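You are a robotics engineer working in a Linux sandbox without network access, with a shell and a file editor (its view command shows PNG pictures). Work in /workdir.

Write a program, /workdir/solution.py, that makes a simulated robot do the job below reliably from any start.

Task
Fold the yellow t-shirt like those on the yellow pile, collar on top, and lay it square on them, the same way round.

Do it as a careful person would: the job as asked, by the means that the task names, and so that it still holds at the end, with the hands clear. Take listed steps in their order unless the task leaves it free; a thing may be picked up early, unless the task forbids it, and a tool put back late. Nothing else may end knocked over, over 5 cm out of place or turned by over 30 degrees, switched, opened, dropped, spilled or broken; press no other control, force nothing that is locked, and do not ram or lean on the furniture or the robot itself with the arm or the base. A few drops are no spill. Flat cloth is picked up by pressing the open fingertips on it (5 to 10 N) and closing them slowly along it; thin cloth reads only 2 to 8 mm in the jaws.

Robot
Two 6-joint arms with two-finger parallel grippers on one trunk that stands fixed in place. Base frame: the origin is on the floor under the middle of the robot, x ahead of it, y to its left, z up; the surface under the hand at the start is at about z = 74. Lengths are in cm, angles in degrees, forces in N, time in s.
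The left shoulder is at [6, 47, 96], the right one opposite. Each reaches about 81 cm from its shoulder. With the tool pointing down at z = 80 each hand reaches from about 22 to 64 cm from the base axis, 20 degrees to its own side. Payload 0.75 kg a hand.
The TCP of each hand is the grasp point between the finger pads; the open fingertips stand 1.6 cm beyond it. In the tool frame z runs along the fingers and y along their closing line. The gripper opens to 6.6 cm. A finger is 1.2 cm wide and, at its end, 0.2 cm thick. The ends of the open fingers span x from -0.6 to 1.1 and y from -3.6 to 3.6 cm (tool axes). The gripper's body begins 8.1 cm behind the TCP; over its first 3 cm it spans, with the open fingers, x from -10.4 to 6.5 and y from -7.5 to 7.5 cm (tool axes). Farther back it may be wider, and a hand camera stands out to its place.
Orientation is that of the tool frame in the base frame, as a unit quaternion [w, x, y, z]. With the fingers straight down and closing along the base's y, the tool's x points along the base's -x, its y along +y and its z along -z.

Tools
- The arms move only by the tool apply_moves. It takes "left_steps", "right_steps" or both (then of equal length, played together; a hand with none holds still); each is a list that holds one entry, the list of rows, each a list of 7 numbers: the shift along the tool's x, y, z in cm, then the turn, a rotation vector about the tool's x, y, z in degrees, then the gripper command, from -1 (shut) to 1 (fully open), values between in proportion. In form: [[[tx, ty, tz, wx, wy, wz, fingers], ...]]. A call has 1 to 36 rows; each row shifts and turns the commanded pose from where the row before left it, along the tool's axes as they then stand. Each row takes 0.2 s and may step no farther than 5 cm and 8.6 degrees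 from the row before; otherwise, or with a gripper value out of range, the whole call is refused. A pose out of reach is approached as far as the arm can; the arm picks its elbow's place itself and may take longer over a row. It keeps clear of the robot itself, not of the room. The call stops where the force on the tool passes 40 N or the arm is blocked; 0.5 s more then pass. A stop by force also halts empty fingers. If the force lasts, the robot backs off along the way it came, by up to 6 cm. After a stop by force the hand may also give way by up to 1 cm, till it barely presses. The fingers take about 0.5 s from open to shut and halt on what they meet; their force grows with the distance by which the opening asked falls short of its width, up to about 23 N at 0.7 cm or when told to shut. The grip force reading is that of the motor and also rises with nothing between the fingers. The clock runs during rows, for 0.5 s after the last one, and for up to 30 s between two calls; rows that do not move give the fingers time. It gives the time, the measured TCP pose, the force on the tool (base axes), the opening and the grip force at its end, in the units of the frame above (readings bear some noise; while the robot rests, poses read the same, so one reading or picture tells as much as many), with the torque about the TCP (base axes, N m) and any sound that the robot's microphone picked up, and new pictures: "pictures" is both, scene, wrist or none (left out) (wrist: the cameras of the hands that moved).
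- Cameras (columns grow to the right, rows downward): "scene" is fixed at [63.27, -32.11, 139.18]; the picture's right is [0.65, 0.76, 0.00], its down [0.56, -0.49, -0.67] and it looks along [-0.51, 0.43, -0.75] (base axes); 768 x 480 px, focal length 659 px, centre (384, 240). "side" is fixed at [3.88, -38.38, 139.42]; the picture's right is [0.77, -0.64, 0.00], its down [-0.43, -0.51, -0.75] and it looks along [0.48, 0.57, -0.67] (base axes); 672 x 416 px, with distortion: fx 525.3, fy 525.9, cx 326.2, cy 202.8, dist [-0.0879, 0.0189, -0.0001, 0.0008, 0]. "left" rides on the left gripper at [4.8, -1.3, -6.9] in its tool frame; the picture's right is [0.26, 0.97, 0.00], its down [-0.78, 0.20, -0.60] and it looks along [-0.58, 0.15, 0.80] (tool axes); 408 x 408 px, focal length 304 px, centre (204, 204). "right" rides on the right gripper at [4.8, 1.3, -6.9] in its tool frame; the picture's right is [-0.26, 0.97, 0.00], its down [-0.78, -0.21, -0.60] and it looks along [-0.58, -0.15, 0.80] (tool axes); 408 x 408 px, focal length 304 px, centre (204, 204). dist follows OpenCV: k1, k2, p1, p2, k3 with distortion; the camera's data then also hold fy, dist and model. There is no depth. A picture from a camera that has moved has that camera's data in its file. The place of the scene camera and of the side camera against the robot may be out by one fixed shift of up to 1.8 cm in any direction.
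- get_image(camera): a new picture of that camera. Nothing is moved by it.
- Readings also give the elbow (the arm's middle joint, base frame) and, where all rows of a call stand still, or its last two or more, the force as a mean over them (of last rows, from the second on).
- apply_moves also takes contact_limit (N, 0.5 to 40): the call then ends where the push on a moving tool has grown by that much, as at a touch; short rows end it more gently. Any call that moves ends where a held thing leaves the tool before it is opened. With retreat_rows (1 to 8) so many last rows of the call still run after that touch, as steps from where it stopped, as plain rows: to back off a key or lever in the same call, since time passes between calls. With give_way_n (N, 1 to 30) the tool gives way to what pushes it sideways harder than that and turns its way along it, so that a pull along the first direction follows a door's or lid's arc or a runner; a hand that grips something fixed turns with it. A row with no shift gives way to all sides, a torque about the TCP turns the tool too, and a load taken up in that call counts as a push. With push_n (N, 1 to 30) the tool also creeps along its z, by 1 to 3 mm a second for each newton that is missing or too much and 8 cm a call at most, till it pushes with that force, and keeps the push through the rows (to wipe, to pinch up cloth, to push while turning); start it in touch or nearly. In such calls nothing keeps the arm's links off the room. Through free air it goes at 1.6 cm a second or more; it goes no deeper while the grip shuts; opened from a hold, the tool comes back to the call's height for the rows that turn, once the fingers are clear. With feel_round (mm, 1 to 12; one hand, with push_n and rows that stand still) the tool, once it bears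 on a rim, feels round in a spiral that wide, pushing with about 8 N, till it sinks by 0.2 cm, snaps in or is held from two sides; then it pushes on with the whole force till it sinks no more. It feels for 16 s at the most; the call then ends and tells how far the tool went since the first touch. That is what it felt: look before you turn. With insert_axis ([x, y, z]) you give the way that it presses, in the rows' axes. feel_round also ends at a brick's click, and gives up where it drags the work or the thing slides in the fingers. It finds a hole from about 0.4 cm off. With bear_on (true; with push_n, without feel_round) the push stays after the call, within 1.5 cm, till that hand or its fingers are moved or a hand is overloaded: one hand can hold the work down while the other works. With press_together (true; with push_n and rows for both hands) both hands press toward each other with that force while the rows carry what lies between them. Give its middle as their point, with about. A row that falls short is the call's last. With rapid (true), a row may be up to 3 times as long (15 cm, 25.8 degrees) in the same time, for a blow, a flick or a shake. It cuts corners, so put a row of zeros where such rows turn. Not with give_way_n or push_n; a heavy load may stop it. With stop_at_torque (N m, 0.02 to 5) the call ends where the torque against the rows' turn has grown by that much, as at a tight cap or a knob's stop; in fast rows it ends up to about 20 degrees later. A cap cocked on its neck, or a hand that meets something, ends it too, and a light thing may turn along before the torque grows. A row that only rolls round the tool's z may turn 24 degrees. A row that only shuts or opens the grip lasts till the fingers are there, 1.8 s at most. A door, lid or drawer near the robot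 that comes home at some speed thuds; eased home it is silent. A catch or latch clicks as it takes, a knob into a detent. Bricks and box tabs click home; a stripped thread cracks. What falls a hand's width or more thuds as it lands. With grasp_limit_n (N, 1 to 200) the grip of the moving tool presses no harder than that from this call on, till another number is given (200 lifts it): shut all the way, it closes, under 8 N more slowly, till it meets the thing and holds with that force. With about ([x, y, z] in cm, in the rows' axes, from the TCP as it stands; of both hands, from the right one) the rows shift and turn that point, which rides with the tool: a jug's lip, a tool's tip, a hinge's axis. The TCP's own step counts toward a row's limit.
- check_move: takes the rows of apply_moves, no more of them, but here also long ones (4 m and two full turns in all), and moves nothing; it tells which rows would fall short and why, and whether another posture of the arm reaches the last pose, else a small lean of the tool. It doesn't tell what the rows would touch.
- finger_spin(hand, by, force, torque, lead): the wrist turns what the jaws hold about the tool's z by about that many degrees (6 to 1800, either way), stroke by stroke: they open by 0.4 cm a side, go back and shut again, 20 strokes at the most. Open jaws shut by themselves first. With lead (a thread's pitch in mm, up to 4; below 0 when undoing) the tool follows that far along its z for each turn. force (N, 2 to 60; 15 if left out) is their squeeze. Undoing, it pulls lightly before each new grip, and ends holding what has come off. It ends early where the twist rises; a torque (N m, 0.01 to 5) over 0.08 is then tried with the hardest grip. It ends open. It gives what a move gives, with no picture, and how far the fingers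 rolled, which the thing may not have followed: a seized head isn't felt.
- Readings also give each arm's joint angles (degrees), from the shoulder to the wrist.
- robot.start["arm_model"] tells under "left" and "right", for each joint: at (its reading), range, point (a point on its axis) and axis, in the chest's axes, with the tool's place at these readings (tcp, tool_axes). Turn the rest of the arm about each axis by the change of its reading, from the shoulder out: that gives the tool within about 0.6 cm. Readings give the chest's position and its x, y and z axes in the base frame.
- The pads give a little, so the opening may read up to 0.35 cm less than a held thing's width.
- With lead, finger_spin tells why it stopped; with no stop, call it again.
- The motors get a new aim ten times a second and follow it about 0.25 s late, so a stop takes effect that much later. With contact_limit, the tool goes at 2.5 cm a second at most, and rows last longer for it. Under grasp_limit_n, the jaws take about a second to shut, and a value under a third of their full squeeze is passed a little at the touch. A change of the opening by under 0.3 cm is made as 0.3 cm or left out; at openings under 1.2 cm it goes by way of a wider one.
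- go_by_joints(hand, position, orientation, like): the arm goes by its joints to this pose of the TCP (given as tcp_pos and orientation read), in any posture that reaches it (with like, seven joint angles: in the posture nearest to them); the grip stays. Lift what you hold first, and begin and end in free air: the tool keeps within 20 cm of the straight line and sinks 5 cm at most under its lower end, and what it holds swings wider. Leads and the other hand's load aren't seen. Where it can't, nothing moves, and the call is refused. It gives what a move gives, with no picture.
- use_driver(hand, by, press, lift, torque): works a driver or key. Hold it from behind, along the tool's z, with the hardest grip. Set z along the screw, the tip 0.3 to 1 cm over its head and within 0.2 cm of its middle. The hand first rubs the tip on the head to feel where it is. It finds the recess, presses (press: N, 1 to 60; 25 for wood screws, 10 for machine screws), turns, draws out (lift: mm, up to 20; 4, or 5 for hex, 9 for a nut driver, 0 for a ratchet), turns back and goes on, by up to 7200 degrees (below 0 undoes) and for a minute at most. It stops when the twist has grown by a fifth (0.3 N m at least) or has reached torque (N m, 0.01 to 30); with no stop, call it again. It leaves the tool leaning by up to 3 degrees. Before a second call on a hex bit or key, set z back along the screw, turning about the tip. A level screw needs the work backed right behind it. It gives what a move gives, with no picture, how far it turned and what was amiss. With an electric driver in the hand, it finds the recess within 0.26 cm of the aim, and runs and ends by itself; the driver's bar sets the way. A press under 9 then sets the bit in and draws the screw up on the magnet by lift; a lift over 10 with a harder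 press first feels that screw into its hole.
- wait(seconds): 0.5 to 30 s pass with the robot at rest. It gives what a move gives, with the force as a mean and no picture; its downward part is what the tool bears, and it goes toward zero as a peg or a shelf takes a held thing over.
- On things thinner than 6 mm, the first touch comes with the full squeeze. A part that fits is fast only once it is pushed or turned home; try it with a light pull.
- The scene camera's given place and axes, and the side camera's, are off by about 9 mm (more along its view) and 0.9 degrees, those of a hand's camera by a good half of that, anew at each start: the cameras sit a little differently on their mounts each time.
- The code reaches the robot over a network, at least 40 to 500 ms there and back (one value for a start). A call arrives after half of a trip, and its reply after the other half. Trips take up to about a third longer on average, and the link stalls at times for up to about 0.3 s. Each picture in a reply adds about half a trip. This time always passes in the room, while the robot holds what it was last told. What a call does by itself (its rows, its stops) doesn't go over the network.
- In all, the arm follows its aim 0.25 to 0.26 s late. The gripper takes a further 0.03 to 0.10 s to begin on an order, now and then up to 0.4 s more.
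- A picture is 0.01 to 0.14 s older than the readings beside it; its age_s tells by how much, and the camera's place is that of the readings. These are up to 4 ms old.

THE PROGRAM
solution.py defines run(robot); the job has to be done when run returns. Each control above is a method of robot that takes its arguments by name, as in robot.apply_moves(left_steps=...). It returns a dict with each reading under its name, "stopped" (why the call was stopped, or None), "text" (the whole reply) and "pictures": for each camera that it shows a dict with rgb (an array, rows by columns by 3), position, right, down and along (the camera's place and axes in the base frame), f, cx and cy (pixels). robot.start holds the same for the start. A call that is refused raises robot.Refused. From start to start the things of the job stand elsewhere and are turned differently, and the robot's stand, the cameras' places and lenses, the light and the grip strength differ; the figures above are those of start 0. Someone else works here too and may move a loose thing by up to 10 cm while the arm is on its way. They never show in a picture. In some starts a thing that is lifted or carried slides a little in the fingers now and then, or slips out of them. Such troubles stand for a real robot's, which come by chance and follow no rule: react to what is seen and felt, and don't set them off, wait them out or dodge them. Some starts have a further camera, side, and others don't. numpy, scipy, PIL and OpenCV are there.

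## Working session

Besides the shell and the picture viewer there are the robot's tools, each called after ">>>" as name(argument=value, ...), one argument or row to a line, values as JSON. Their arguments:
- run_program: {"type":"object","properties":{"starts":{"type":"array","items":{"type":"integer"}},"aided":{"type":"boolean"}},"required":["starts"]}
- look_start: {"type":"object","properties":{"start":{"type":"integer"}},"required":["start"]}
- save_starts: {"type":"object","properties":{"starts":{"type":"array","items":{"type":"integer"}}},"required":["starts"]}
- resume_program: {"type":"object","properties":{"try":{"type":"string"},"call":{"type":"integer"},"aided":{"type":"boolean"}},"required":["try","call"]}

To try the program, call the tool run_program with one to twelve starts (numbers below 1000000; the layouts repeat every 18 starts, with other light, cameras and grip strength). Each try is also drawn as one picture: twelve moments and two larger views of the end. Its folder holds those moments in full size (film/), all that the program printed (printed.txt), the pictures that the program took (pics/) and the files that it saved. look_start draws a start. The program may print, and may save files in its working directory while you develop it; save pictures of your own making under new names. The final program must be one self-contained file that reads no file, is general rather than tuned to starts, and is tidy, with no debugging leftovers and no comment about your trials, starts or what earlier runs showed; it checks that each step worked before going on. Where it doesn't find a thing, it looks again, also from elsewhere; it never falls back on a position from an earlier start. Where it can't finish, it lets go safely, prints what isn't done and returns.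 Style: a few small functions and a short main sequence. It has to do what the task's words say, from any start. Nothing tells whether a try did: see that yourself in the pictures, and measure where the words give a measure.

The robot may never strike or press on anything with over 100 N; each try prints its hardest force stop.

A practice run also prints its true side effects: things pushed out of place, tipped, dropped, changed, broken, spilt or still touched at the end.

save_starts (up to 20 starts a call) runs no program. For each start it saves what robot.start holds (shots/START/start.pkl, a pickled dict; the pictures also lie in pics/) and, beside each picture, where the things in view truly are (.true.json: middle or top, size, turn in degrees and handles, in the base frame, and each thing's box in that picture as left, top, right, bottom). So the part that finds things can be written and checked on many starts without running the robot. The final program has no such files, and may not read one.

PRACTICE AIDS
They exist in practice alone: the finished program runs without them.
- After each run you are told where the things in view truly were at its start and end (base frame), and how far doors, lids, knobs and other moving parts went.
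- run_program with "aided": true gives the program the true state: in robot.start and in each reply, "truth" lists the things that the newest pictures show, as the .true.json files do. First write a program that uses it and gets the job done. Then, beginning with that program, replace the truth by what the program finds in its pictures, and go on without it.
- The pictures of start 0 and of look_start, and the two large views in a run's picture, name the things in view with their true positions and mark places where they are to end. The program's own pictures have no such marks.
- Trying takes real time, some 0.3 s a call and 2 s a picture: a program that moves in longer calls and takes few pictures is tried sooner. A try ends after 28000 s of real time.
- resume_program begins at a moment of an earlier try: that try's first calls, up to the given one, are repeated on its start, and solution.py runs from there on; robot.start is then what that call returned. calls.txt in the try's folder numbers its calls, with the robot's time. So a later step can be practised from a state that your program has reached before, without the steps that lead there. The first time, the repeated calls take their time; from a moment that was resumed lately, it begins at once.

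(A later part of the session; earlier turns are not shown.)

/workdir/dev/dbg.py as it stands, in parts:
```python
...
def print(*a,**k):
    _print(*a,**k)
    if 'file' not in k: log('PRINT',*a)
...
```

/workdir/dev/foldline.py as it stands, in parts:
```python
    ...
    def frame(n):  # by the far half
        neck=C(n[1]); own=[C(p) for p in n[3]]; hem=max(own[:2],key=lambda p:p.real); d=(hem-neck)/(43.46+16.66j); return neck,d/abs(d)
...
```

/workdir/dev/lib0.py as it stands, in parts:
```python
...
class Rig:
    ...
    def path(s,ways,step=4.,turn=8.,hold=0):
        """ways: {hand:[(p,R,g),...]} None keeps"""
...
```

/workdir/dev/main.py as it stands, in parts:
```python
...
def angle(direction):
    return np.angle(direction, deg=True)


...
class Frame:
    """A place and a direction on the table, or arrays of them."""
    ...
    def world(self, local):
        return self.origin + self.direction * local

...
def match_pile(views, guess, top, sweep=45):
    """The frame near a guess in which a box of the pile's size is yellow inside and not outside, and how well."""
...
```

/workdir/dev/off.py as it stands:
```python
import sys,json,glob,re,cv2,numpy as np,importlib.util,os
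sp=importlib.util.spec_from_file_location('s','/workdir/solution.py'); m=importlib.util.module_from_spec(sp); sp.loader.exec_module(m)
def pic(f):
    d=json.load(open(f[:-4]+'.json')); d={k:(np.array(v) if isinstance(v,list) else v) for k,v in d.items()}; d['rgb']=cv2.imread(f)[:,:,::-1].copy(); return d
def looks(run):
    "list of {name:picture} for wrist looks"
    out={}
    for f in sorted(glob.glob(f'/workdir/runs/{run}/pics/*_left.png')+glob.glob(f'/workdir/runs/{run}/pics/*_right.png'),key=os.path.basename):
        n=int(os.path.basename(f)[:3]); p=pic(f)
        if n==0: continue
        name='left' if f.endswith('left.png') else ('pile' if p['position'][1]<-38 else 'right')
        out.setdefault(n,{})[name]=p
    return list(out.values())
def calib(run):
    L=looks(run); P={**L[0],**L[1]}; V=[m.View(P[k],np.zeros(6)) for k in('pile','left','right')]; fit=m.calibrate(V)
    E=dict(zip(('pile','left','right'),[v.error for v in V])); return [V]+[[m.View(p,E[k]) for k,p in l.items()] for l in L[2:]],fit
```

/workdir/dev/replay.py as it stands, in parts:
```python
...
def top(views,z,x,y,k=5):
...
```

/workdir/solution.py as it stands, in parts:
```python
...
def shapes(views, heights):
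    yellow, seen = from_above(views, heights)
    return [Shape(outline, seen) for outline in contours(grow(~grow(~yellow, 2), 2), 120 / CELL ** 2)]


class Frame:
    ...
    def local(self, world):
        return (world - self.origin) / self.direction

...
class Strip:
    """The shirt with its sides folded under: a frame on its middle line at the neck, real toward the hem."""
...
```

View /workdir/runs/040_start179/film.png

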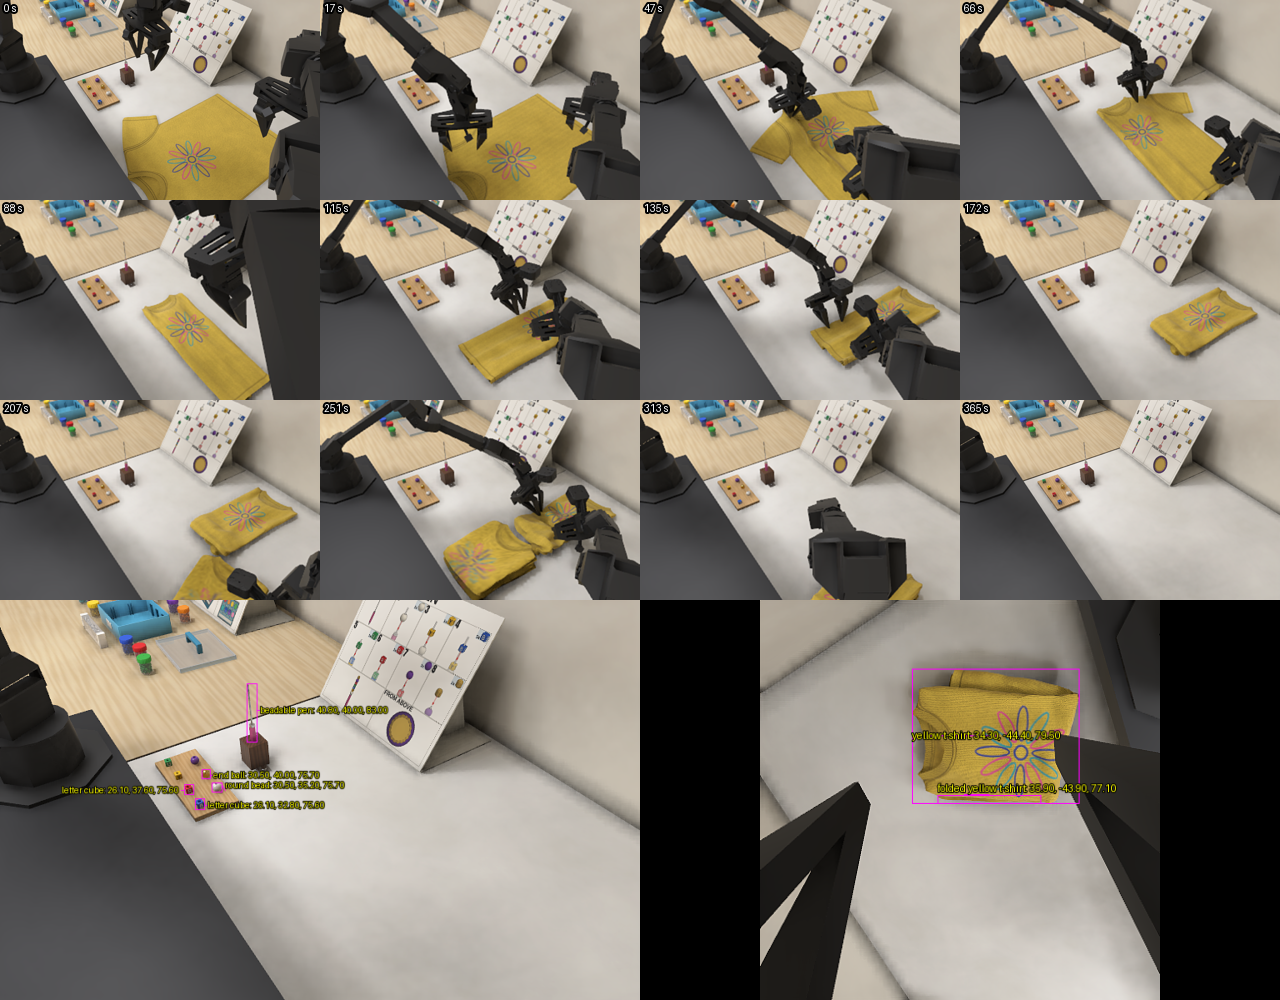

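View /workdir/runs/040_start180/film.png

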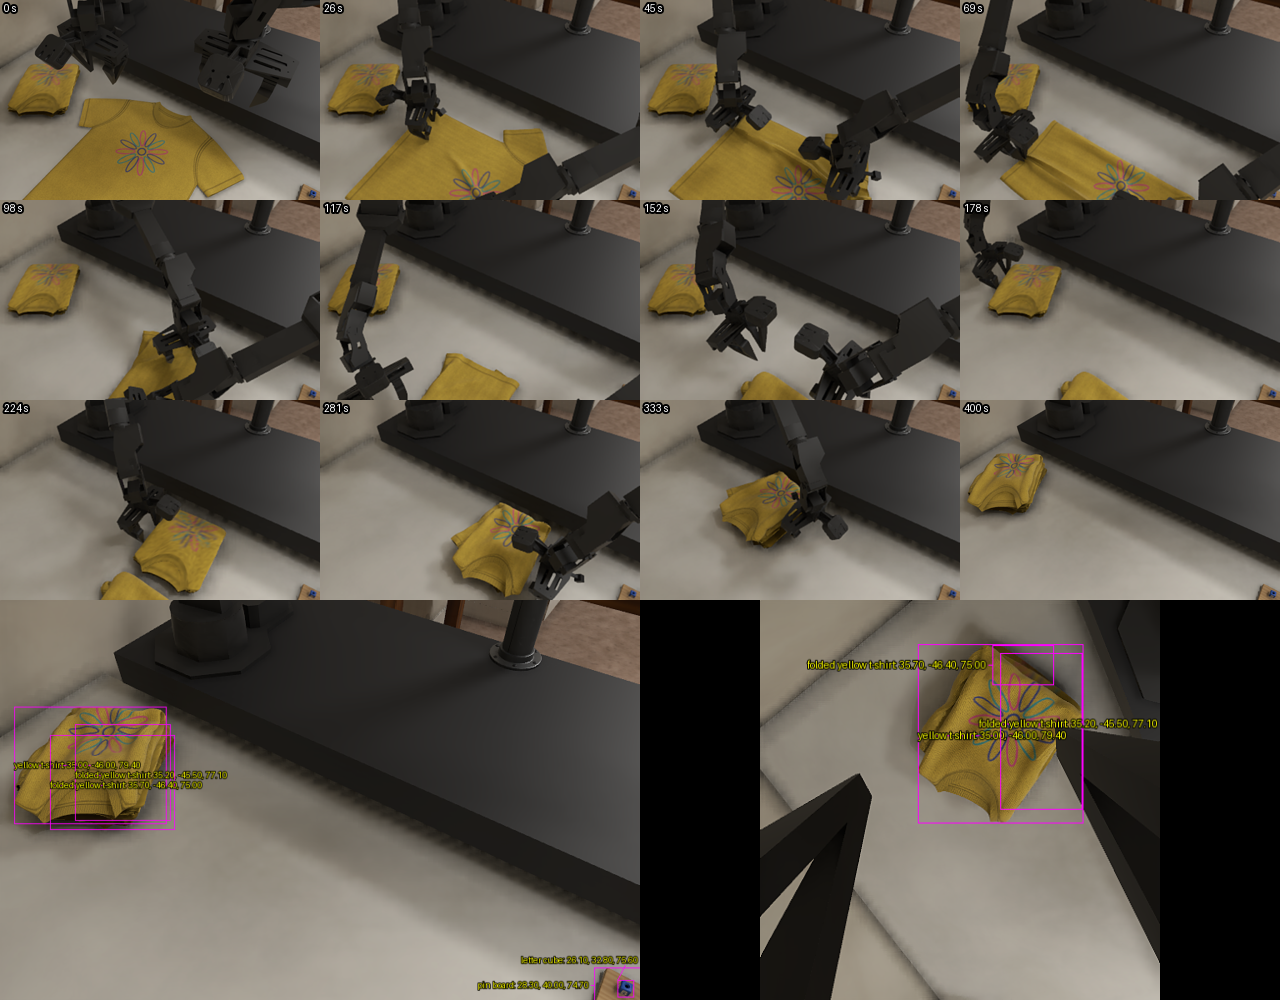

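```bash
cd /workdir && cat dev/replay.py; ls runs/040_start179/pics | tr '\n' ' '; cat runs/040_start179/calls.txt | cut -c1-110 | sed -n 60,125p
```

```text
# replay.py run starts: top views of every two-hand look of a run without a log -> /tmp/a.png ; crops=lo:hi picks looks
import sys,os; sys.path.insert(0,'/workdir/dev')
import off; from off import *
sp=importlib.util.spec_from_file_location('s','/workdir/dev/main.py'); m=importlib.util.module_from_spec(sp); sp.loader.exec_module(m); off.m=m
def top(views,z,x,y,k=5):
    G=np.arange(x[1],x[0],-1/k)[:,None]+1j*np.arange(y[1],y[0],-1/k)[None,:]; out=np.zeros(G.shape+(3,)); W=np.zeros(G.shape)+1e-9
    for v in views:
        p=v.pixel(G,z); c=v.camera()[0]; w=(m.sample(v.hidden,p)==0)/(abs(G-c[0]-1j*c[1])**2+50**2)**4*1e14
        im=v.picture['rgb'].astype('f'); im=im*190/np.median(im[...,0][v.yellow]) if v.yellow.any() else im
        out+=cv2.remap(im,p.real.astype('f'),p.imag.astype('f'),cv2.INTER_CUBIC)*w[...,None]; W+=w
    im=np.clip(out/W[...,None],0,255).astype(np.uint8)
    for a in range(20,90,10):
        for b in range(-60,40,10): cv2.circle(im,(int((y[1]-b)*k),int((x[1]-a)*k)),1,(0,0,255),-1)
    return np.ascontiguousarray(im[:,:,::-1])
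if __name__=='__main__':
    rows=[]
    for s in sys.argv[2].split(','):
        V,_=calib(f'{sys.argv[1]}_start{s}'); two=[v for v in V[1:] if len(v)==2]; ims=[]
        for i,v in enumerate(two):
            if i in (3,5,7): continue
            im=top(v,74.6,(18,84),(-26,26) if i<3 else (-14,14),4.6); cv2.putText(im,f'{s} {i}',(2,12),0,.45,(0,0,200),1); ims.append(im)
        r=np.hstack(ims)[:,:1900]; rows.append(np.pad(r,((0,0),(0,1900-r.shape[1]),(0,0))))
    cv2.imwrite('/tmp/a.png',np.vstack(rows))
000_left.json 000_left.png 000_right.json 000_right.png 000_scene.json 000_scene.png 000_side.json 000_side.png 002_right.json 002_right.png 005_left.json 005_left.png 005_right.json 005_right.png 015_left.json 015_left.png 015_right.json 015_right.png 027_left.json 027_left.png 027_right.json 027_right.png 039_left.json 039_left.png 039_right.json 039_right.png 049_left.json 049_left.png 049_right.json 049_right.png 051_left.json 051_left.png 051_right.json 051_right.png 060_left.json 060_left.png 060_right.json 060_right.png 061_left.json 061_left.png 061_right.json 061_right.png 074_left.json 074_left.png 074_right.json 074_right.png 075_left.json 075_left.png 075_right.json 075_right.png 077_right.json 077_right.png 095_left.json 095_left.png 095_right.json 095_right.png 114_left.json 114_left.png 114_right.json 114_right.png 116_left.json 116_left.png 116_right.json 116_right.png 117_left.json 117_left.png 117_right.json 117_right.png 120_left.json 120_left.png 120_right.json 120_right.png 129_left.json 129_left.png 129_right.json 129_right.png 134_left.json 134_left.png 134_right.json 134_right.png 148_left.json 148_left.png 148_right.json 148_right.png 165_right.json 165_right.png 178_right.json 178_right.png 60 172.5 s apply_moves
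61 174.7 s apply_moves
62 176.8 s apply_moves
63 179.0 s apply_moves
64 181.2 s apply_moves
65 183.4 s apply_moves
66 185.7 s apply_moves
67 187.9 s apply_moves
68 188.7 s apply_moves
69 189.9 s apply_moves
70 192.9 s apply_moves
71 196.9 s apply_moves
72 198.4 s apply_moves
73 200.6 s apply_moves
74 201.7 s apply_moves
75 203.6 s apply_moves
76 205.5 s apply_moves
77 207.4 s apply_moves
78 209.3 s apply_moves
79 211.2 s apply_moves
80 213.2 s apply_moves
81 215.1 s apply_moves
82 217.0 s apply_moves
83 218.9 s apply_moves
84 219.7 s apply_moves
85 220.9 s apply_moves
86 223.8 s apply_moves
87 224.8 s apply_moves
88 227.1 s apply_moves
89 229.7 s apply_moves
90 232.4 s apply_moves
91 234.6 s apply_moves
92 236.2 s apply_moves
93 239.1 s apply_moves
94 240.5 s apply_moves
95 242.3 s apply_moves
96 251.3 s apply_moves
97 254.0 s apply_moves
98 258.2 s apply_moves
99 260.0 s apply_moves
100 261.2 s apply_moves
101 268.2 s apply_moves
102 269.0 s apply_moves
103 272.1 s apply_moves
104 275.8 s apply_moves
105 277.2 s apply_moves
106 279.4 s apply_moves
107 280.6 s apply_moves
108 282.5 s apply_moves
109 284.6 s apply_moves
110 286.6 s apply_moves
111 288.5 s apply_moves
112 290.5 s apply_moves
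113 292.4 s apply_moves
114 293.3 s apply_moves
115 294.5 s apply_moves
116 297.7 s apply_moves
117 304.8 s apply_moves
118 306.2 s apply_moves
119 308.5 s apply_moves
120 309.5 s apply_moves
121 311.5 s apply_moves
122 313.4 s apply_moves
123 315.4 s apply_moves
124 317.4 s apply_moves
125 319.3 s apply_moves
```

```bash
cd /workdir && cat dev/off.py; cat > dev/replay2.py <<'E'
# replay2.py run starts: strip after the shove, after the tuck, with the pile docked, and the packet right after the drag
import sys; sys.path.insert(0,'/workdir/dev')
from replay import *
rows=[]
for s in sys.argv[2].split(','):
    V,_=calib(f'{sys.argv[1]}_start{s}'); two=[v for v in V[1:] if len(v)==2]
    ims=[]
    for i,v in enumerate(two):
        if i<4: continue
        im=top(v,74.6,(18,84),(-16,16),4.2); cv2.putText(im,f'{s} {i}',(2,12),0,.45,(0,0,200),1); ims.append(im)
    r=np.hstack(ims)[:,:1900]; rows.append(np.pad(r,((0,0),(0,1900-r.shape[1]),(0,0))))
cv2.imwrite('/tmp/a.png',np.vstack(rows))
E
python3 dev/replay2.py 040 179,180,177,176
```

```text
import sys,json,glob,re,cv2,numpy as np,importlib.util,os
sp=importlib.util.spec_from_file_location('s','/workdir/solution.py'); m=importlib.util.module_from_spec(sp); sp.loader.exec_module(m)
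def pic(f):
    d=json.load(open(f[:-4]+'.json')); d={k:(np.array(v) if isinstance(v,list) else v) for k,v in d.items()}; d['rgb']=cv2.imread(f)[:,:,::-1].copy(); return d
def looks(run):
    "list of {name:picture} for wrist looks"
    out={}
    for f in sorted(glob.glob(f'/workdir/runs/{run}/pics/*_left.png')+glob.glob(f'/workdir/runs/{run}/pics/*_right.png'),key=os.path.basename):
        n=int(os.path.basename(f)[:3]); p=pic(f)
        if n==0: continue
        name='left' if f.endswith('left.png') else ('pile' if p['position'][1]<-38 else 'right')
        out.setdefault(n,{})[name]=p
    return list(out.values())
def calib(run):
    L=looks(run); P={**L[0],**L[1]}; V=[m.View(P[k],np.zeros(6)) for k in('pile','left','right')]; fit=m.calibrate(V)
    E=dict(zip(('pile','left','right'),[v.error for v in V])); return [V]+[[m.View(p,E[k]) for k,p in l.items()] for l in L[2:]],fit
```

View /tmp/a.png

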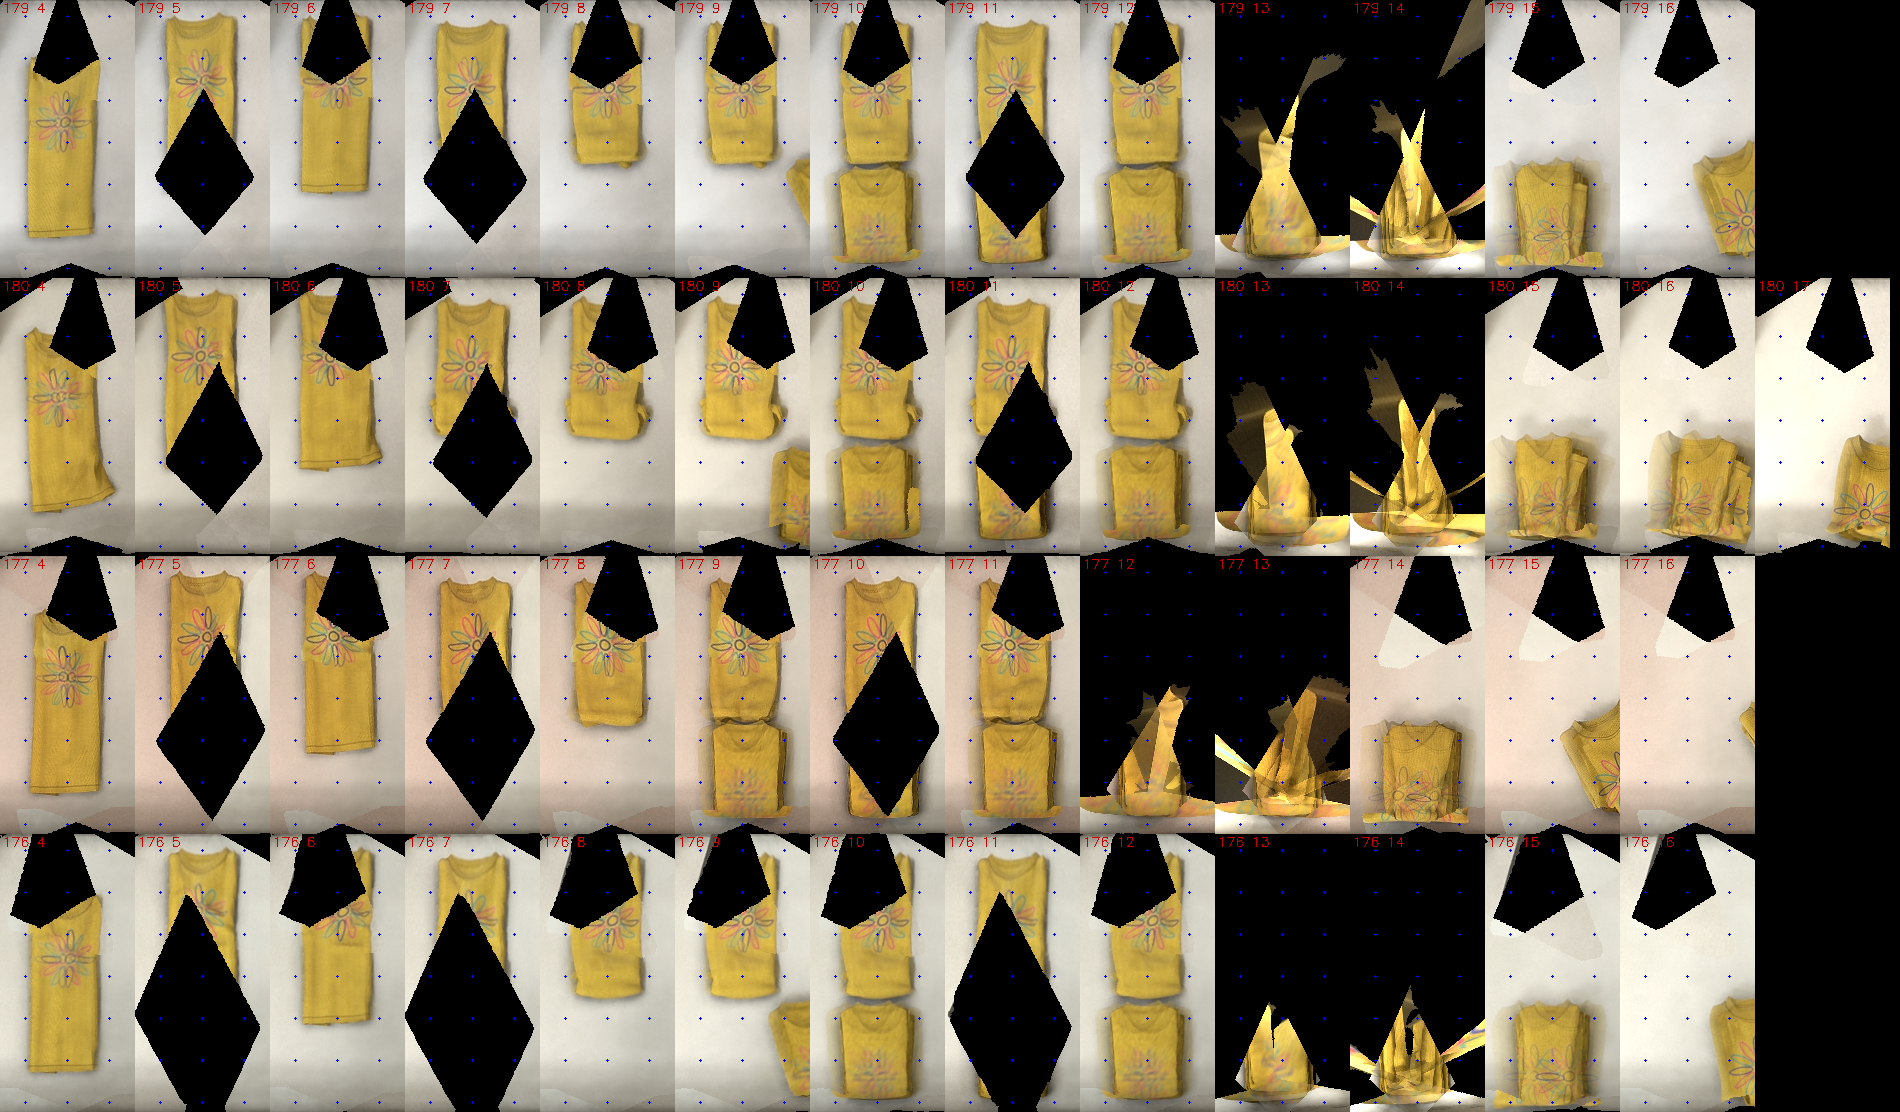

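```bash
cd /workdir && python3 - <<'E'
import cv2,glob,numpy as np,os
rows=[]
for s,ns in ((179,['075_right','075_left','134_right','134_left']),):
    rows.append(np.hstack([cv2.resize(cv2.imread(f'runs/040_start{s}/pics/{n}.png'),(470,470)) for n in ns]))
print([os.path.basename(f) for f in sorted(glob.glob('runs/040_start180/pics/*right.png'))])
fs=sorted(glob.glob('runs/040_start180/pics/*right.png'))
rows.append(np.hstack([cv2.resize(cv2.imread(f),(470,470)) for f in (fs[4],fs[5],fs[7],fs[11])]))
cv2.imwrite('/tmp/a.png',np.vstack(rows))
E
```

```text
['000_right.png', '002_right.png', '005_right.png', '015_right.png', '027_right.png', '039_right.png', '049_right.png', '051_right.png', '060_right.png', '061_right.png', '074_right.png', '075_right.png', '078_right.png', '099_right.png', '116_right.png', '118_right.png', '119_right.png', '122_right.png', '132_right.png', '137_right.png', '149_right.png', '163_right.png', '182_right.png', '193_right.png', '203_right.png']
```

View /tmp/a.png

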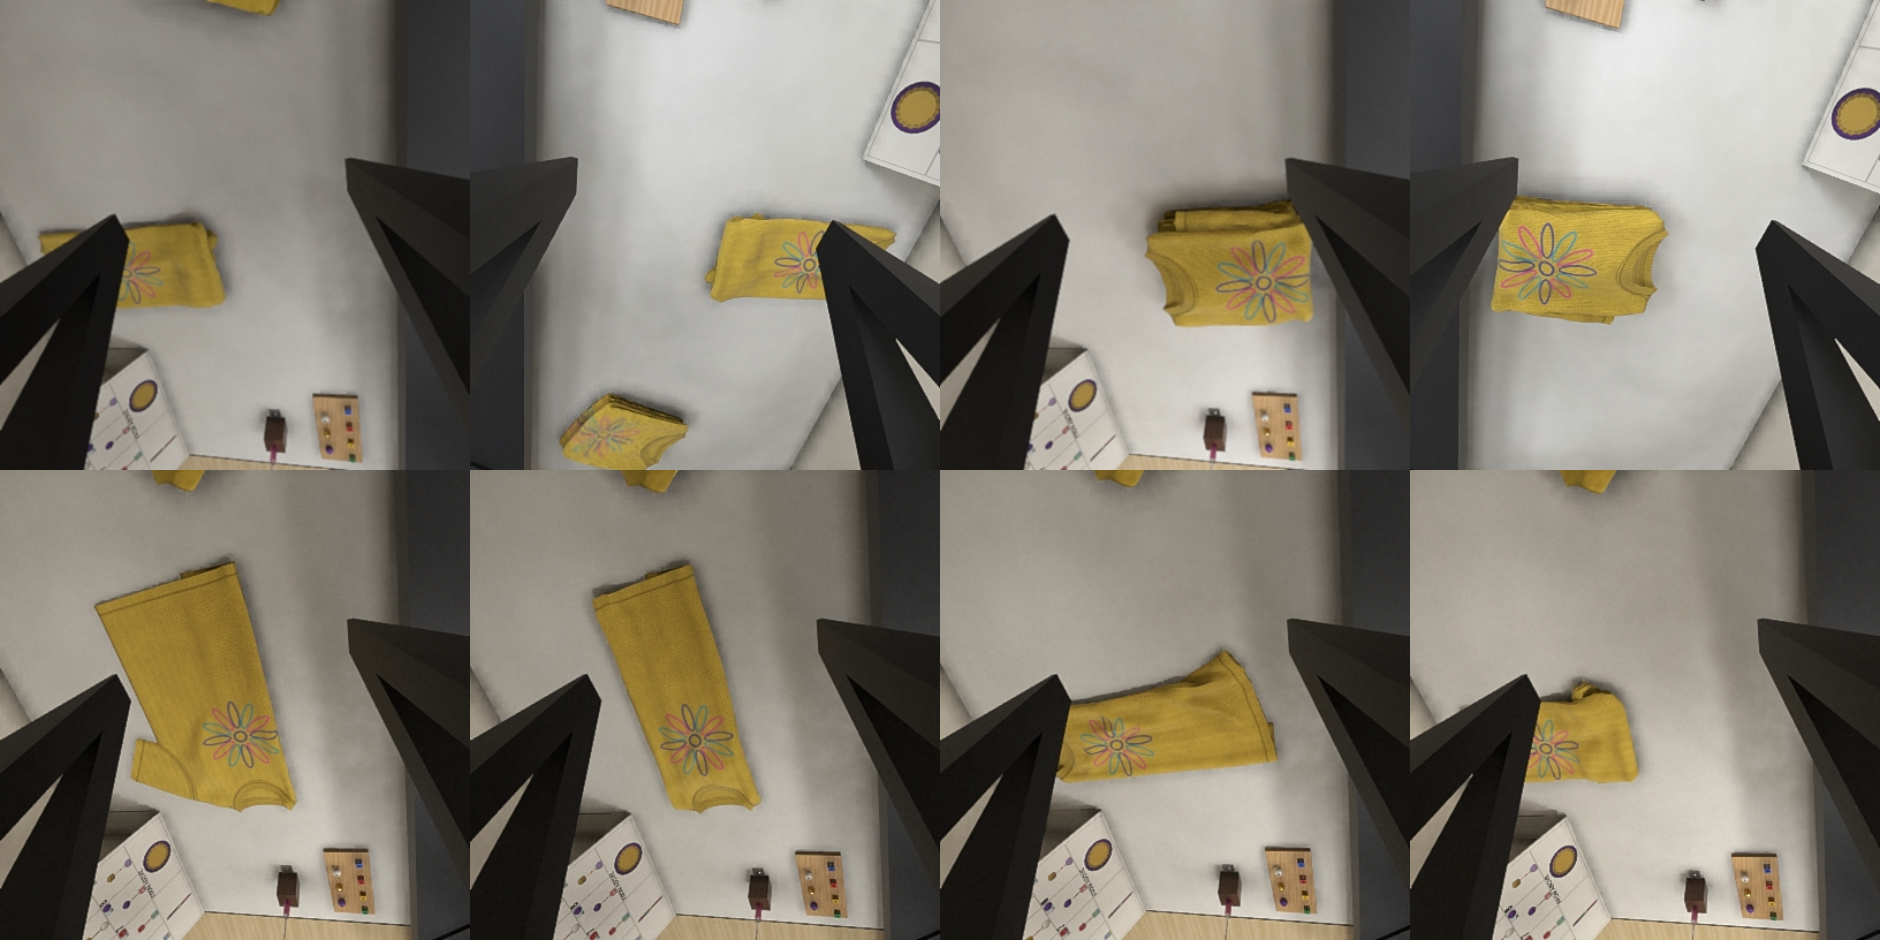

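View /workdir/runs/040_start179/film/09_251s.png

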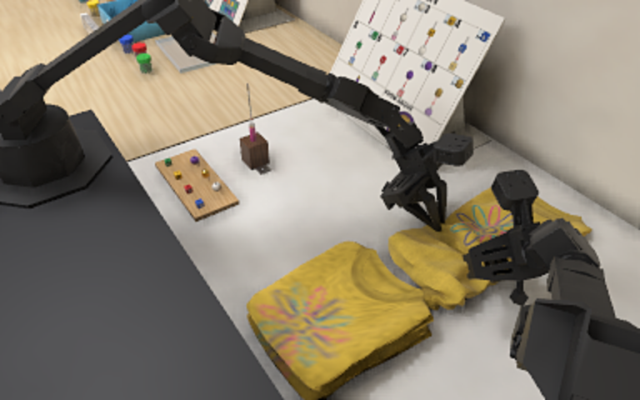

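```bash
cd /workdir && nproc && grep -h "turn_cloth(arms, strip.frame" runs/0*/solution.py | sort | uniq -c; for r in 025 028 030 032 034 036 038; do f=$(ls -d runs/${r}_* | head -1); echo $r $(grep -h "turn_cloth(arms, strip.frame" $f/solution.py); done
cat > dev/flare.py <<'E'
import sys; sys.path.insert(0,'/workdir/dev')
from replay import *
from multiprocessing import Pool
def one(run):
    try:
        V,_=calib(run); two=[v for v in V[1:] if len(v)==2]
        out=run+' '
        for name,views,toward in (('fold',two[2],-1j),('turn',two[3]+two[4],-1-1j)):
            sh=max([s for s in m.shapes(views,[74.6]) if abs(s.middle.imag)<25],key=lambda s:s.area)
            st=m.Strip(sh.cells,toward,part=(4,32)); L=st.frame.local(sh.cells)
            out+=f' | {name} L{st.length:.1f} w{st.width:.1f} '
            for u in (30,38,st.length-1.8):
                a=L.imag[abs(L.real-u)<.6]; out+=f'[{a.min():5.1f},{a.max():4.1f}]'
        return out
    except Exception as e: return run+' '+repr(e)
if __name__=='__main__':
    runs=[os.path.basename(d) for r in sys.argv[1:] for d in sorted(glob.glob(f'/workdir/runs/{r}_*'))]
    with Pool(8) as p: print('\n'.join(p.map(one,runs)))
E
OMP_NUM_THREADS=1 timeout 200 python3 dev/flare.py 039 040
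```

```text
2
     84             turn_cloth(arms, strip.frame, goal, (10 + 0.5j, 36 - 1j), TABLE - 0.05, 0.6)
     98             turn_cloth(arms, strip.frame, goal, STRIP_SPOTS, STRIP_Z)
     17     turn_cloth(arms, strip.frame, Frame(TURNED_X + 0j, unit(180 - OVERTURN)), STRIP_SPOTS, PULL2, STRIP_Z)
025 turn_cloth(arms, strip.frame, goal, STRIP_SPOTS, STRIP_Z)
028 turn_cloth(arms, strip.frame, goal, STRIP_SPOTS, STRIP_Z)
030 turn_cloth(arms, strip.frame, goal, STRIP_SPOTS, STRIP_Z)
032 turn_cloth(arms, strip.frame, goal, STRIP_SPOTS, STRIP_Z)
034 turn_cloth(arms, strip.frame, goal, (10 + 0.5j, 36 - 1j), TABLE - 0.05, 0.6)
036 turn_cloth(arms, strip.frame, goal, (10 + 0.5j, 36 - 1j), TABLE - 0.05, 0.6)
038 turn_cloth(arms, strip.frame, goal, (10 + 0.5j, 36 - 1j), TABLE - 0.05, 0.6)
039_start137  | fold L42.7 w17.1 [ -8.6, 8.4][ -8.3, 8.7][ -8.2, 8.8] | turn L41.8 w16.8 [ -8.5, 8.5][ -8.1, 8.0][ -8.3, 8.0]
039_start151  | fold L42.0 w16.8 [ -8.3, 8.3][ -8.3, 8.3][ -8.4, 8.4] | turn L40.9 w16.3 [ -8.3, 8.7][ -8.6, 9.2][ -8.7, 9.4]
039_start158  | fold L43.0 w16.3 [ -8.0, 8.0][ -8.1, 7.7][ -8.1, 7.6] | turn L42.3 w16.0 [ -7.9, 7.9][ -7.7, 7.8][ -7.9, 7.8]
039_start160  | fold L42.0 w16.4 [ -8.4, 8.4][ -8.9, 8.6][ -9.0, 8.6] | turn L41.3 w16.3 [ -8.6, 8.4][ -9.4, 8.6][ -9.6, 8.1]
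039_start161  | fold L42.8 w16.2 [ -8.1, 7.9][ -8.4, 7.9][ -8.4, 8.1] | turn L42.6 w15.8 [ -7.9, 7.9][ -8.5, 8.0][ -8.4, 8.3]
039_start162  | fold L42.7 w16.0 [ -8.2, 8.1][ -7.8, 8.2][ -7.6, 8.2] | turn L42.2 w15.6 [ -7.9, 8.4][ -7.6, 9.0][ -7.4, 6.9]
039_start163  | fold L42.0 w17.5 [ -9.0, 8.7][ -9.1, 9.2][ -9.1, 8.7] | turn L41.5 w17.8 [ -9.0, 8.8][ -8.9, 8.3][ -8.9, 8.6]
039_start164  | fold L42.6 w16.1 [ -8.1, 8.0][ -8.2, 7.8][ -8.2, 7.7] | turn L41.5 w15.8 [ -7.9, 8.1][ -8.1, 8.2][ -7.8, 7.9]
039_start165  | fold L42.2 w15.8 [ -7.8, 7.5][ -7.7, 7.9][ -7.6, 7.7] | turn L41.3 w15.5 [ -7.7, 7.3][ -7.8, 7.2][ -7.7, 7.3]
039_start166  | fold L42.4 w16.8 [ -8.2, 8.3][ -8.2, 7.8][ -8.0, 7.7] | turn L42.1 w16.4 [ -8.1, 7.9][ -8.4, 7.4][ -8.3, 7.3]
039_start167  | fold L41.3 w16.0 [ -8.0, 7.7][ -8.3, 8.0][ -8.3, 8.0] | turn L41.2 w16.0 [ -8.0, 8.0][ -8.3, 7.7][ -7.5, 7.5]
039_start168  | fold L42.5 w15.8 [ -8.0, 7.8][ -8.1, 7.7][ -7.9, 7.6] | turn L42.0 w15.5 [ -7.9, 7.9][ -7.6, 7.9][ -6.1, 7.9]
040_start169  | fold L42.4 w17.2 [ -8.6, 8.3][ -8.8, 7.9][ -8.7, 7.8] | turn L40.8 w17.0 [ -8.7, 8.4][ -8.9, 7.9][ -8.9, 7.6]
040_start170  | fold L42.7 w16.0 [ -7.9, 7.7][ -7.3, 7.5][ -7.2, 7.4] | turn L42.5 w15.5 [ -7.6, 7.4][ -7.3, 7.5][ -7.3, 7.7]
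040_start171  | fold L42.5 w17.3 [ -8.1, 8.4][ -7.9, 7.9][ -7.6, 7.9] | turn L41.7 w16.8 [ -8.1, 8.5][ -8.1, 8.4][ -8.2, 8.6]
040_start172  | fold L41.8 w16.5 [ -8.3, 8.2][ -8.2, 7.8][ -8.2, 7.6] | turn L41.5 w16.3 [ -8.2, 8.1][ -8.1, 7.6][ -8.3, 7.4]
040_start173  | fold L42.7 w16.8 [ -8.6, 8.5][ -8.4, 8.7][ -8.3, 8.5] | turn L41.5 w16.5 [ -8.2, 8.5][ -7.4, 8.6][ -6.7, 8.8]
040_start174  | fold L42.0 w15.0 [ -7.4, 7.1][ -7.6, 6.9][ -7.6, 6.4] | turn L42.0 w14.8 [ -7.3, 7.4][ -7.0, 7.5][ -5.2, 7.6]
040_start175  | fold L42.5 w16.0 [ -8.0, 8.0][ -7.6, 8.6][ -7.6, 8.7] | turn L42.0 w15.8 [ -7.8, 7.7][ -7.8, 8.9][ -7.8, 8.9]
040_start176  | fold L41.8 w15.5 [ -7.8, 7.7][ -8.3, 7.3][ -8.3, 7.2] | turn L41.0 w15.5 [ -7.9, 7.9][ -8.1, 7.2][ -8.0, 7.2]
040_start177  | fold L42.6 w16.3 [ -8.1, 8.1][ -8.2, 7.9][ -8.1, 7.9] | turn L42.6 w15.6 [ -8.0, 8.1][ -8.2, 8.1][ -8.1, 7.2]
040_start178  | fold L42.2 w16.3 [ -8.4, 8.2][ -8.3, 8.0][ -8.2, 7.9] | turn L41.6 w16.0 [ -8.0, 7.8][ -7.8, 7.8][ -6.7, 7.6]
040_start179  | fold L41.8 w15.8 [ -7.7, 7.6][ -7.5, 7.5][ -7.4, 7.6] | turn L41.8 w15.3 [ -7.5, 7.5][ -7.3, 7.7][ -7.3, 7.7]
040_start180  | fold L42.0 w16.3 [ -8.3, 8.2][ -7.7, 8.1][ -7.7, 8.3] | turn L41.9 w15.8 [ -7.9, 8.6][ -7.6,11.6][ -7.7, 8.6]
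```

```bash
cd /workdir && cat dev/score2.py; timeout 200 python3 dev/score2.py 039 137,151,158,160,161,162,163,164,165,166,167,168; cat dev/tucks.py | head -40
```

```text
# score2.py run starts: packet against the top pile shirt when laid (snapshot) and at the end (last look that shows both)
import sys,re,numpy as np
C=lambda p:complex(*p[:2]); U=lambda a:np.exp(1j*np.radians(a)); F=lambda c:f'{c.real:.1f}{c.imag:+.1f}'
for s in sys.argv[2].split(','):
    L=open(f'/workdir/runs/{sys.argv[1]}_start{s}/log.txt').read().split('\n'); i=[k for k,l in enumerate(L) if 'drag_onto' in l]
    if not i: print(s,'-'); continue
    S=[eval(l[l.index('['):]) for l in L if l.startswith('SNAP')]; pl=lambda S:[e for e in S if not isinstance(e[1],list)]
    T=pl(S[-1])[0]; f=lambda p,T=T:(C(p)-C(T[0]))/U(T[1]+90); looks=[eval(l[l.index('['):]) for l in L[i[0]:] if l.startswith('LOOK')]
    n=[e for I in looks for e in I if e[0]=='neck']; c=sorted((f(p) for p in n[0][5]),key=np.angle); end=''
    for I in looks[1:]:
        t=[e for e in I if e[0]!='neck' and e[0][2]>76]; m=[e for e in I if e[0]=='neck']
        if t and m: q=sorted((f(p,t[0]) for p in m[0][5]),key=np.angle); end=f'end neck {F(f(m[0][1],t[0]))} crease {F((q[0]+q[3])/2)}'
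    pin='/'.join(re.findall(r' w ([\d.]+)',' '.join([l for l in L if 'drag_onto' in l and 'release' not in l][-2:])))
    print(s,'e',*[l.split()[2] for l in L if l.startswith('EDGE')],'moved',f'{f(pl(S[0])[0][0]).real:.1f}',pin,'neck',F(f(n[0][1])),'cor',*map(F,c),'top',n[-1][7],end)
137 e -10.7 -12.5 moved 0.0 0.7/0.45 neck 9.8+3.6 cor -10.1-7.4 9.2-7.1 7.8+12.3 -11.4+10.9 top 82.0 end neck 9.6+3.4 crease -11.2+0.9
151 e -10.5 -12.0 moved 0.0 0.65/0.37 neck 11.6+2.5 cor -10.0-7.5 11.0-7.3 9.8+12.1 -10.6+10.8 top 81.3 end neck 11.8+2.4 crease -10.3+0.5
158 e -11.0 -11.9 moved 0.0 0.61/0.7 neck 9.1+0.8 cor -12.0-7.3 8.6-7.8 8.5+9.8 -11.4+9.9 top 81.6 end neck 9.2+0.5 crease -11.7+0.7
160 e -11.2 -11.4 moved 0.0 0.64/0.64 neck 9.6-0.9 cor -11.5-8.6 9.0-8.7 8.0+10.1 -12.8+9.1 top 81.5 end neck 9.4-1.9 crease -12.4-0.7
161 e -11.0 -11.3 moved 0.0 0.63/0.63 neck 9.3+0.2 cor -12.2-6.4 8.3-8.5 8.4+10.4 -11.4+10.1 top 82.0 end neck 9.6-0.5 crease -11.7+0.3
162 e -10.9 -10.9 moved 0.0 0.53/0.45 neck 10.2+0.8 cor -11.1-6.6 9.1-9.1 9.8+9.0 -9.0+9.2 top 82.1 end neck 10.2+0.3 crease -10.2+0.6
163 e -10.2 -10.3 moved 0.0 0.67/0.62 neck 11.3-1.0 cor -11.0-8.9 10.9-9.8 8.3+11.4 -10.5+9.7 top 82.7 end neck 11.9-1.8 crease -10.6+0.2
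164 e -10.8 -11.6 moved 0.0 0.67/0.44 neck 9.0+0.8 cor -10.7-6.9 8.2-8.0 7.5+11.6 -12.2+9.1 top 81.9 end neck 9.0-0.1 crease -11.5+0.4
165 e -11.0 -10.7 moved 0.0 0.58/0.67 neck 11.2+0.4 cor -12.2-7.2 10.7-8.4 9.6+10.0 -11.5+8.3 top 81.6 end neck 11.3-0.7 crease -12.0-0.9
166 e -9.8 -10.5 moved 0.0 0.65/0.35 neck 10.5+1.4 cor -11.5-7.6 9.6-7.9 9.5+10.4 -11.5+10.5 top 82.0 end neck 10.5+0.2 crease -11.7+0.2
167 e -10.9 -10.3 moved 0.0 0.45/0.45 neck 10.3-0.7 cor -11.8-9.6 10.0-9.7 8.7+9.3 -12.1+7.8 top 81.6 end neck 10.1-2.0 crease -12.4-2.3
168 e -11.4 -11.6 moved 0.0 0.65/0.68 neck 9.7+3.1 cor -11.2-7.6 9.7-6.7 7.9+11.8 -11.2+9.9 top 81.5 end neck 9.7+3.2 crease -11.3+0.6
import re,glob,sys,numpy as np
np.set_printoptions(precision=1,suppress=True,linewidth=200)
def arr(s): return [np.array(x.split(),float) for x in re.findall(r'\[([^\]]*)\]',s)]
C=lambda p:complex(*p[:2]); U=lambda a:np.exp(1j*np.radians(a)); R=[]
for run in sys.argv[1].split(','):
  for f in glob.glob(f'/workdir/runs/{run}_start*/log.txt'):
    L=open(f).read().split('\n'); i=[k for k,l in enumerate(L) if 'tuck_hem/tuck ' in l]; j=[k for k,l in enumerate(L) if 'drag_onto' in l]
    if len(i)!=4 or not j: continue
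    def neck(ls): return [n for l in ls if l.startswith('LOOK') for n in eval(l[l.index('['):]) if n[0]=='neck']
    a0=neck(L[:i[0]])[-1]; a=neck(L[i[0]:])[0]; b=neck(L[j[0]:])[0]
    pin=[arr([l for l in L[:i[0]] if 'shut_on' in l and l.split()[3]==h][-1]) for h in 'lr']; pp=[x[0][:6]+x[1] for x in pin]
    ap=[arr(L[k]) for k in i[:2]]; z=[x[0][2]+x[1][2]-p[2] for x,p in zip(ap,pp)]; fw=np.mean([x[0][0]+x[1][0]-p[0] for x,p in zip(ap,pp)])
    w=[float(re.search(r' w ([\d.]+)',L[k])[1]) for k in i[:2]]
    R.append((int(run),int(re.search(r'start(\d+)',f)[1]),*[p[0]-h[0] for p,h in zip(pp,a0[3])],*z,fw,*np.multiply(w,10),*[a[1][0]-h[0] for h in a[3]],a[7],b[7]))
R=np.array(R); R=R[R[:,9:11].mean(1).argsort()]; print('run start hangL hangR zL zR fw wL wR hemL hemR top endtop')
for r in R: print('%d %d'%tuple(r[:2]),*['%.1f'%x for x in r[2:]])
X=np.c_[R[:,2:4].mean(1),R[:,4:6].mean(1),R[:,6],R[:,7:9].mean(1),R[:,9:11].mean(1),R[:,11:]]; np.set_printoptions(precision=2); print(np.corrcoef(X.T)[4:])
```

```bash
cd /workdir && cat > dev/dock.py <<'E'
import sys; sys.path.insert(0,'/workdir/dev')
from replay import *
rows=[]
for s in sys.argv[2].split(','):
    run=f'{sys.argv[1]}_start{s}'; V,_=calib(run); two=[v for v in V[1:] if len(v)==2]
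    low=[i for i,v in enumerate(two) if v[0].picture['position'][2]<100]
    pre=two[low[0]-2]+two[low[0]-1]; post=two[low[-1]+1]
    def fit(views,hs):
        old=m.from_above; m.from_above=lambda v,h:old(v,hs); f,sc=m.match_pile(views,m.Frame(32+0j,1),78.2); m.from_above=old; return f
    a,b,c=fit(pre,[75,77.9]),fit(pre,[77.9]),fit(pre,[75])
    print(s,'both %.1f %.1f %.0f'%(a.origin.real,a.origin.imag,m.angle(a.direction)),'top-both %.1f %.1f %.0f'%((b.origin-a.origin).real,(b.origin-a.origin).imag,m.angle(b.direction/a.direction)),'low-both %.1f %.1f'%((c.origin-a.origin).real,(c.origin-a.origin).imag))
    ims=[top([v],78,(16,50),(-17,17),6.5) for v in two[low[0]-1]+post]
    for im in ims:
        P=a.world(np.array([11.45+9.45j,-11.45+9.45j,-11.45-9.45j,11.45-9.45j])); cv2.polylines(im,[np.c_[(17-P.imag)*6.5,(50-P.real)*6.5].astype(np.int32)],True,(255,0,0),1); cv2.putText(im,s,(2,12),0,.45,(0,0,200),1)
    rows.append(np.hstack(ims))
rows+=[np.zeros_like(rows[0])]*(len(rows)%2)
cv2.imwrite('/tmp/a.png',np.vstack([np.hstack(rows[i:i+2]) for i in range(0,len(rows),2)]))
E
timeout 250 python3 dev/dock.py 040 169,171,170,172,173,174,175,176,177,178,179,180
```

```text
169 both 32.0 0.3 1 top-both 0.0 0.1 1 low-both 0.3 -0.4
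171 both 32.9 1.0 -3 top-both 0.3 0.3 2 low-both 0.1 -0.3
170 both 32.6 -0.4 2 top-both 0.1 0.3 2 low-both -0.1 -0.4
172 both 34.1 1.0 9 top-both 0.0 0.3 1 low-both -0.3 -0.7
173 both 33.0 0.4 1 top-both 0.1 0.3 1 low-both 0.0 -0.1
174 both 32.7 0.6 2 top-both 0.1 0.3 2 low-both -0.3 -0.4
175 both 33.4 0.0 13 top-both 0.3 0.3 1 low-both -0.1 -0.3
176 both 31.6 0.4 1 top-both 0.0 0.1 1 low-both 0.3 -0.3
177 both 33.1 -1.1 -3 top-both 0.1 0.1 -0 low-both -0.1 -0.4
178 both 30.3 -0.9 2 top-both -0.4 0.3 1 low-both 0.4 -0.1
179 both 31.9 0.6 3 top-both 0.4 0.3 2 low-both 0.6 -0.3
180 both 32.3 0.4 2 top-both 0.0 0.3 1 low-both 0.3 -0.3
```

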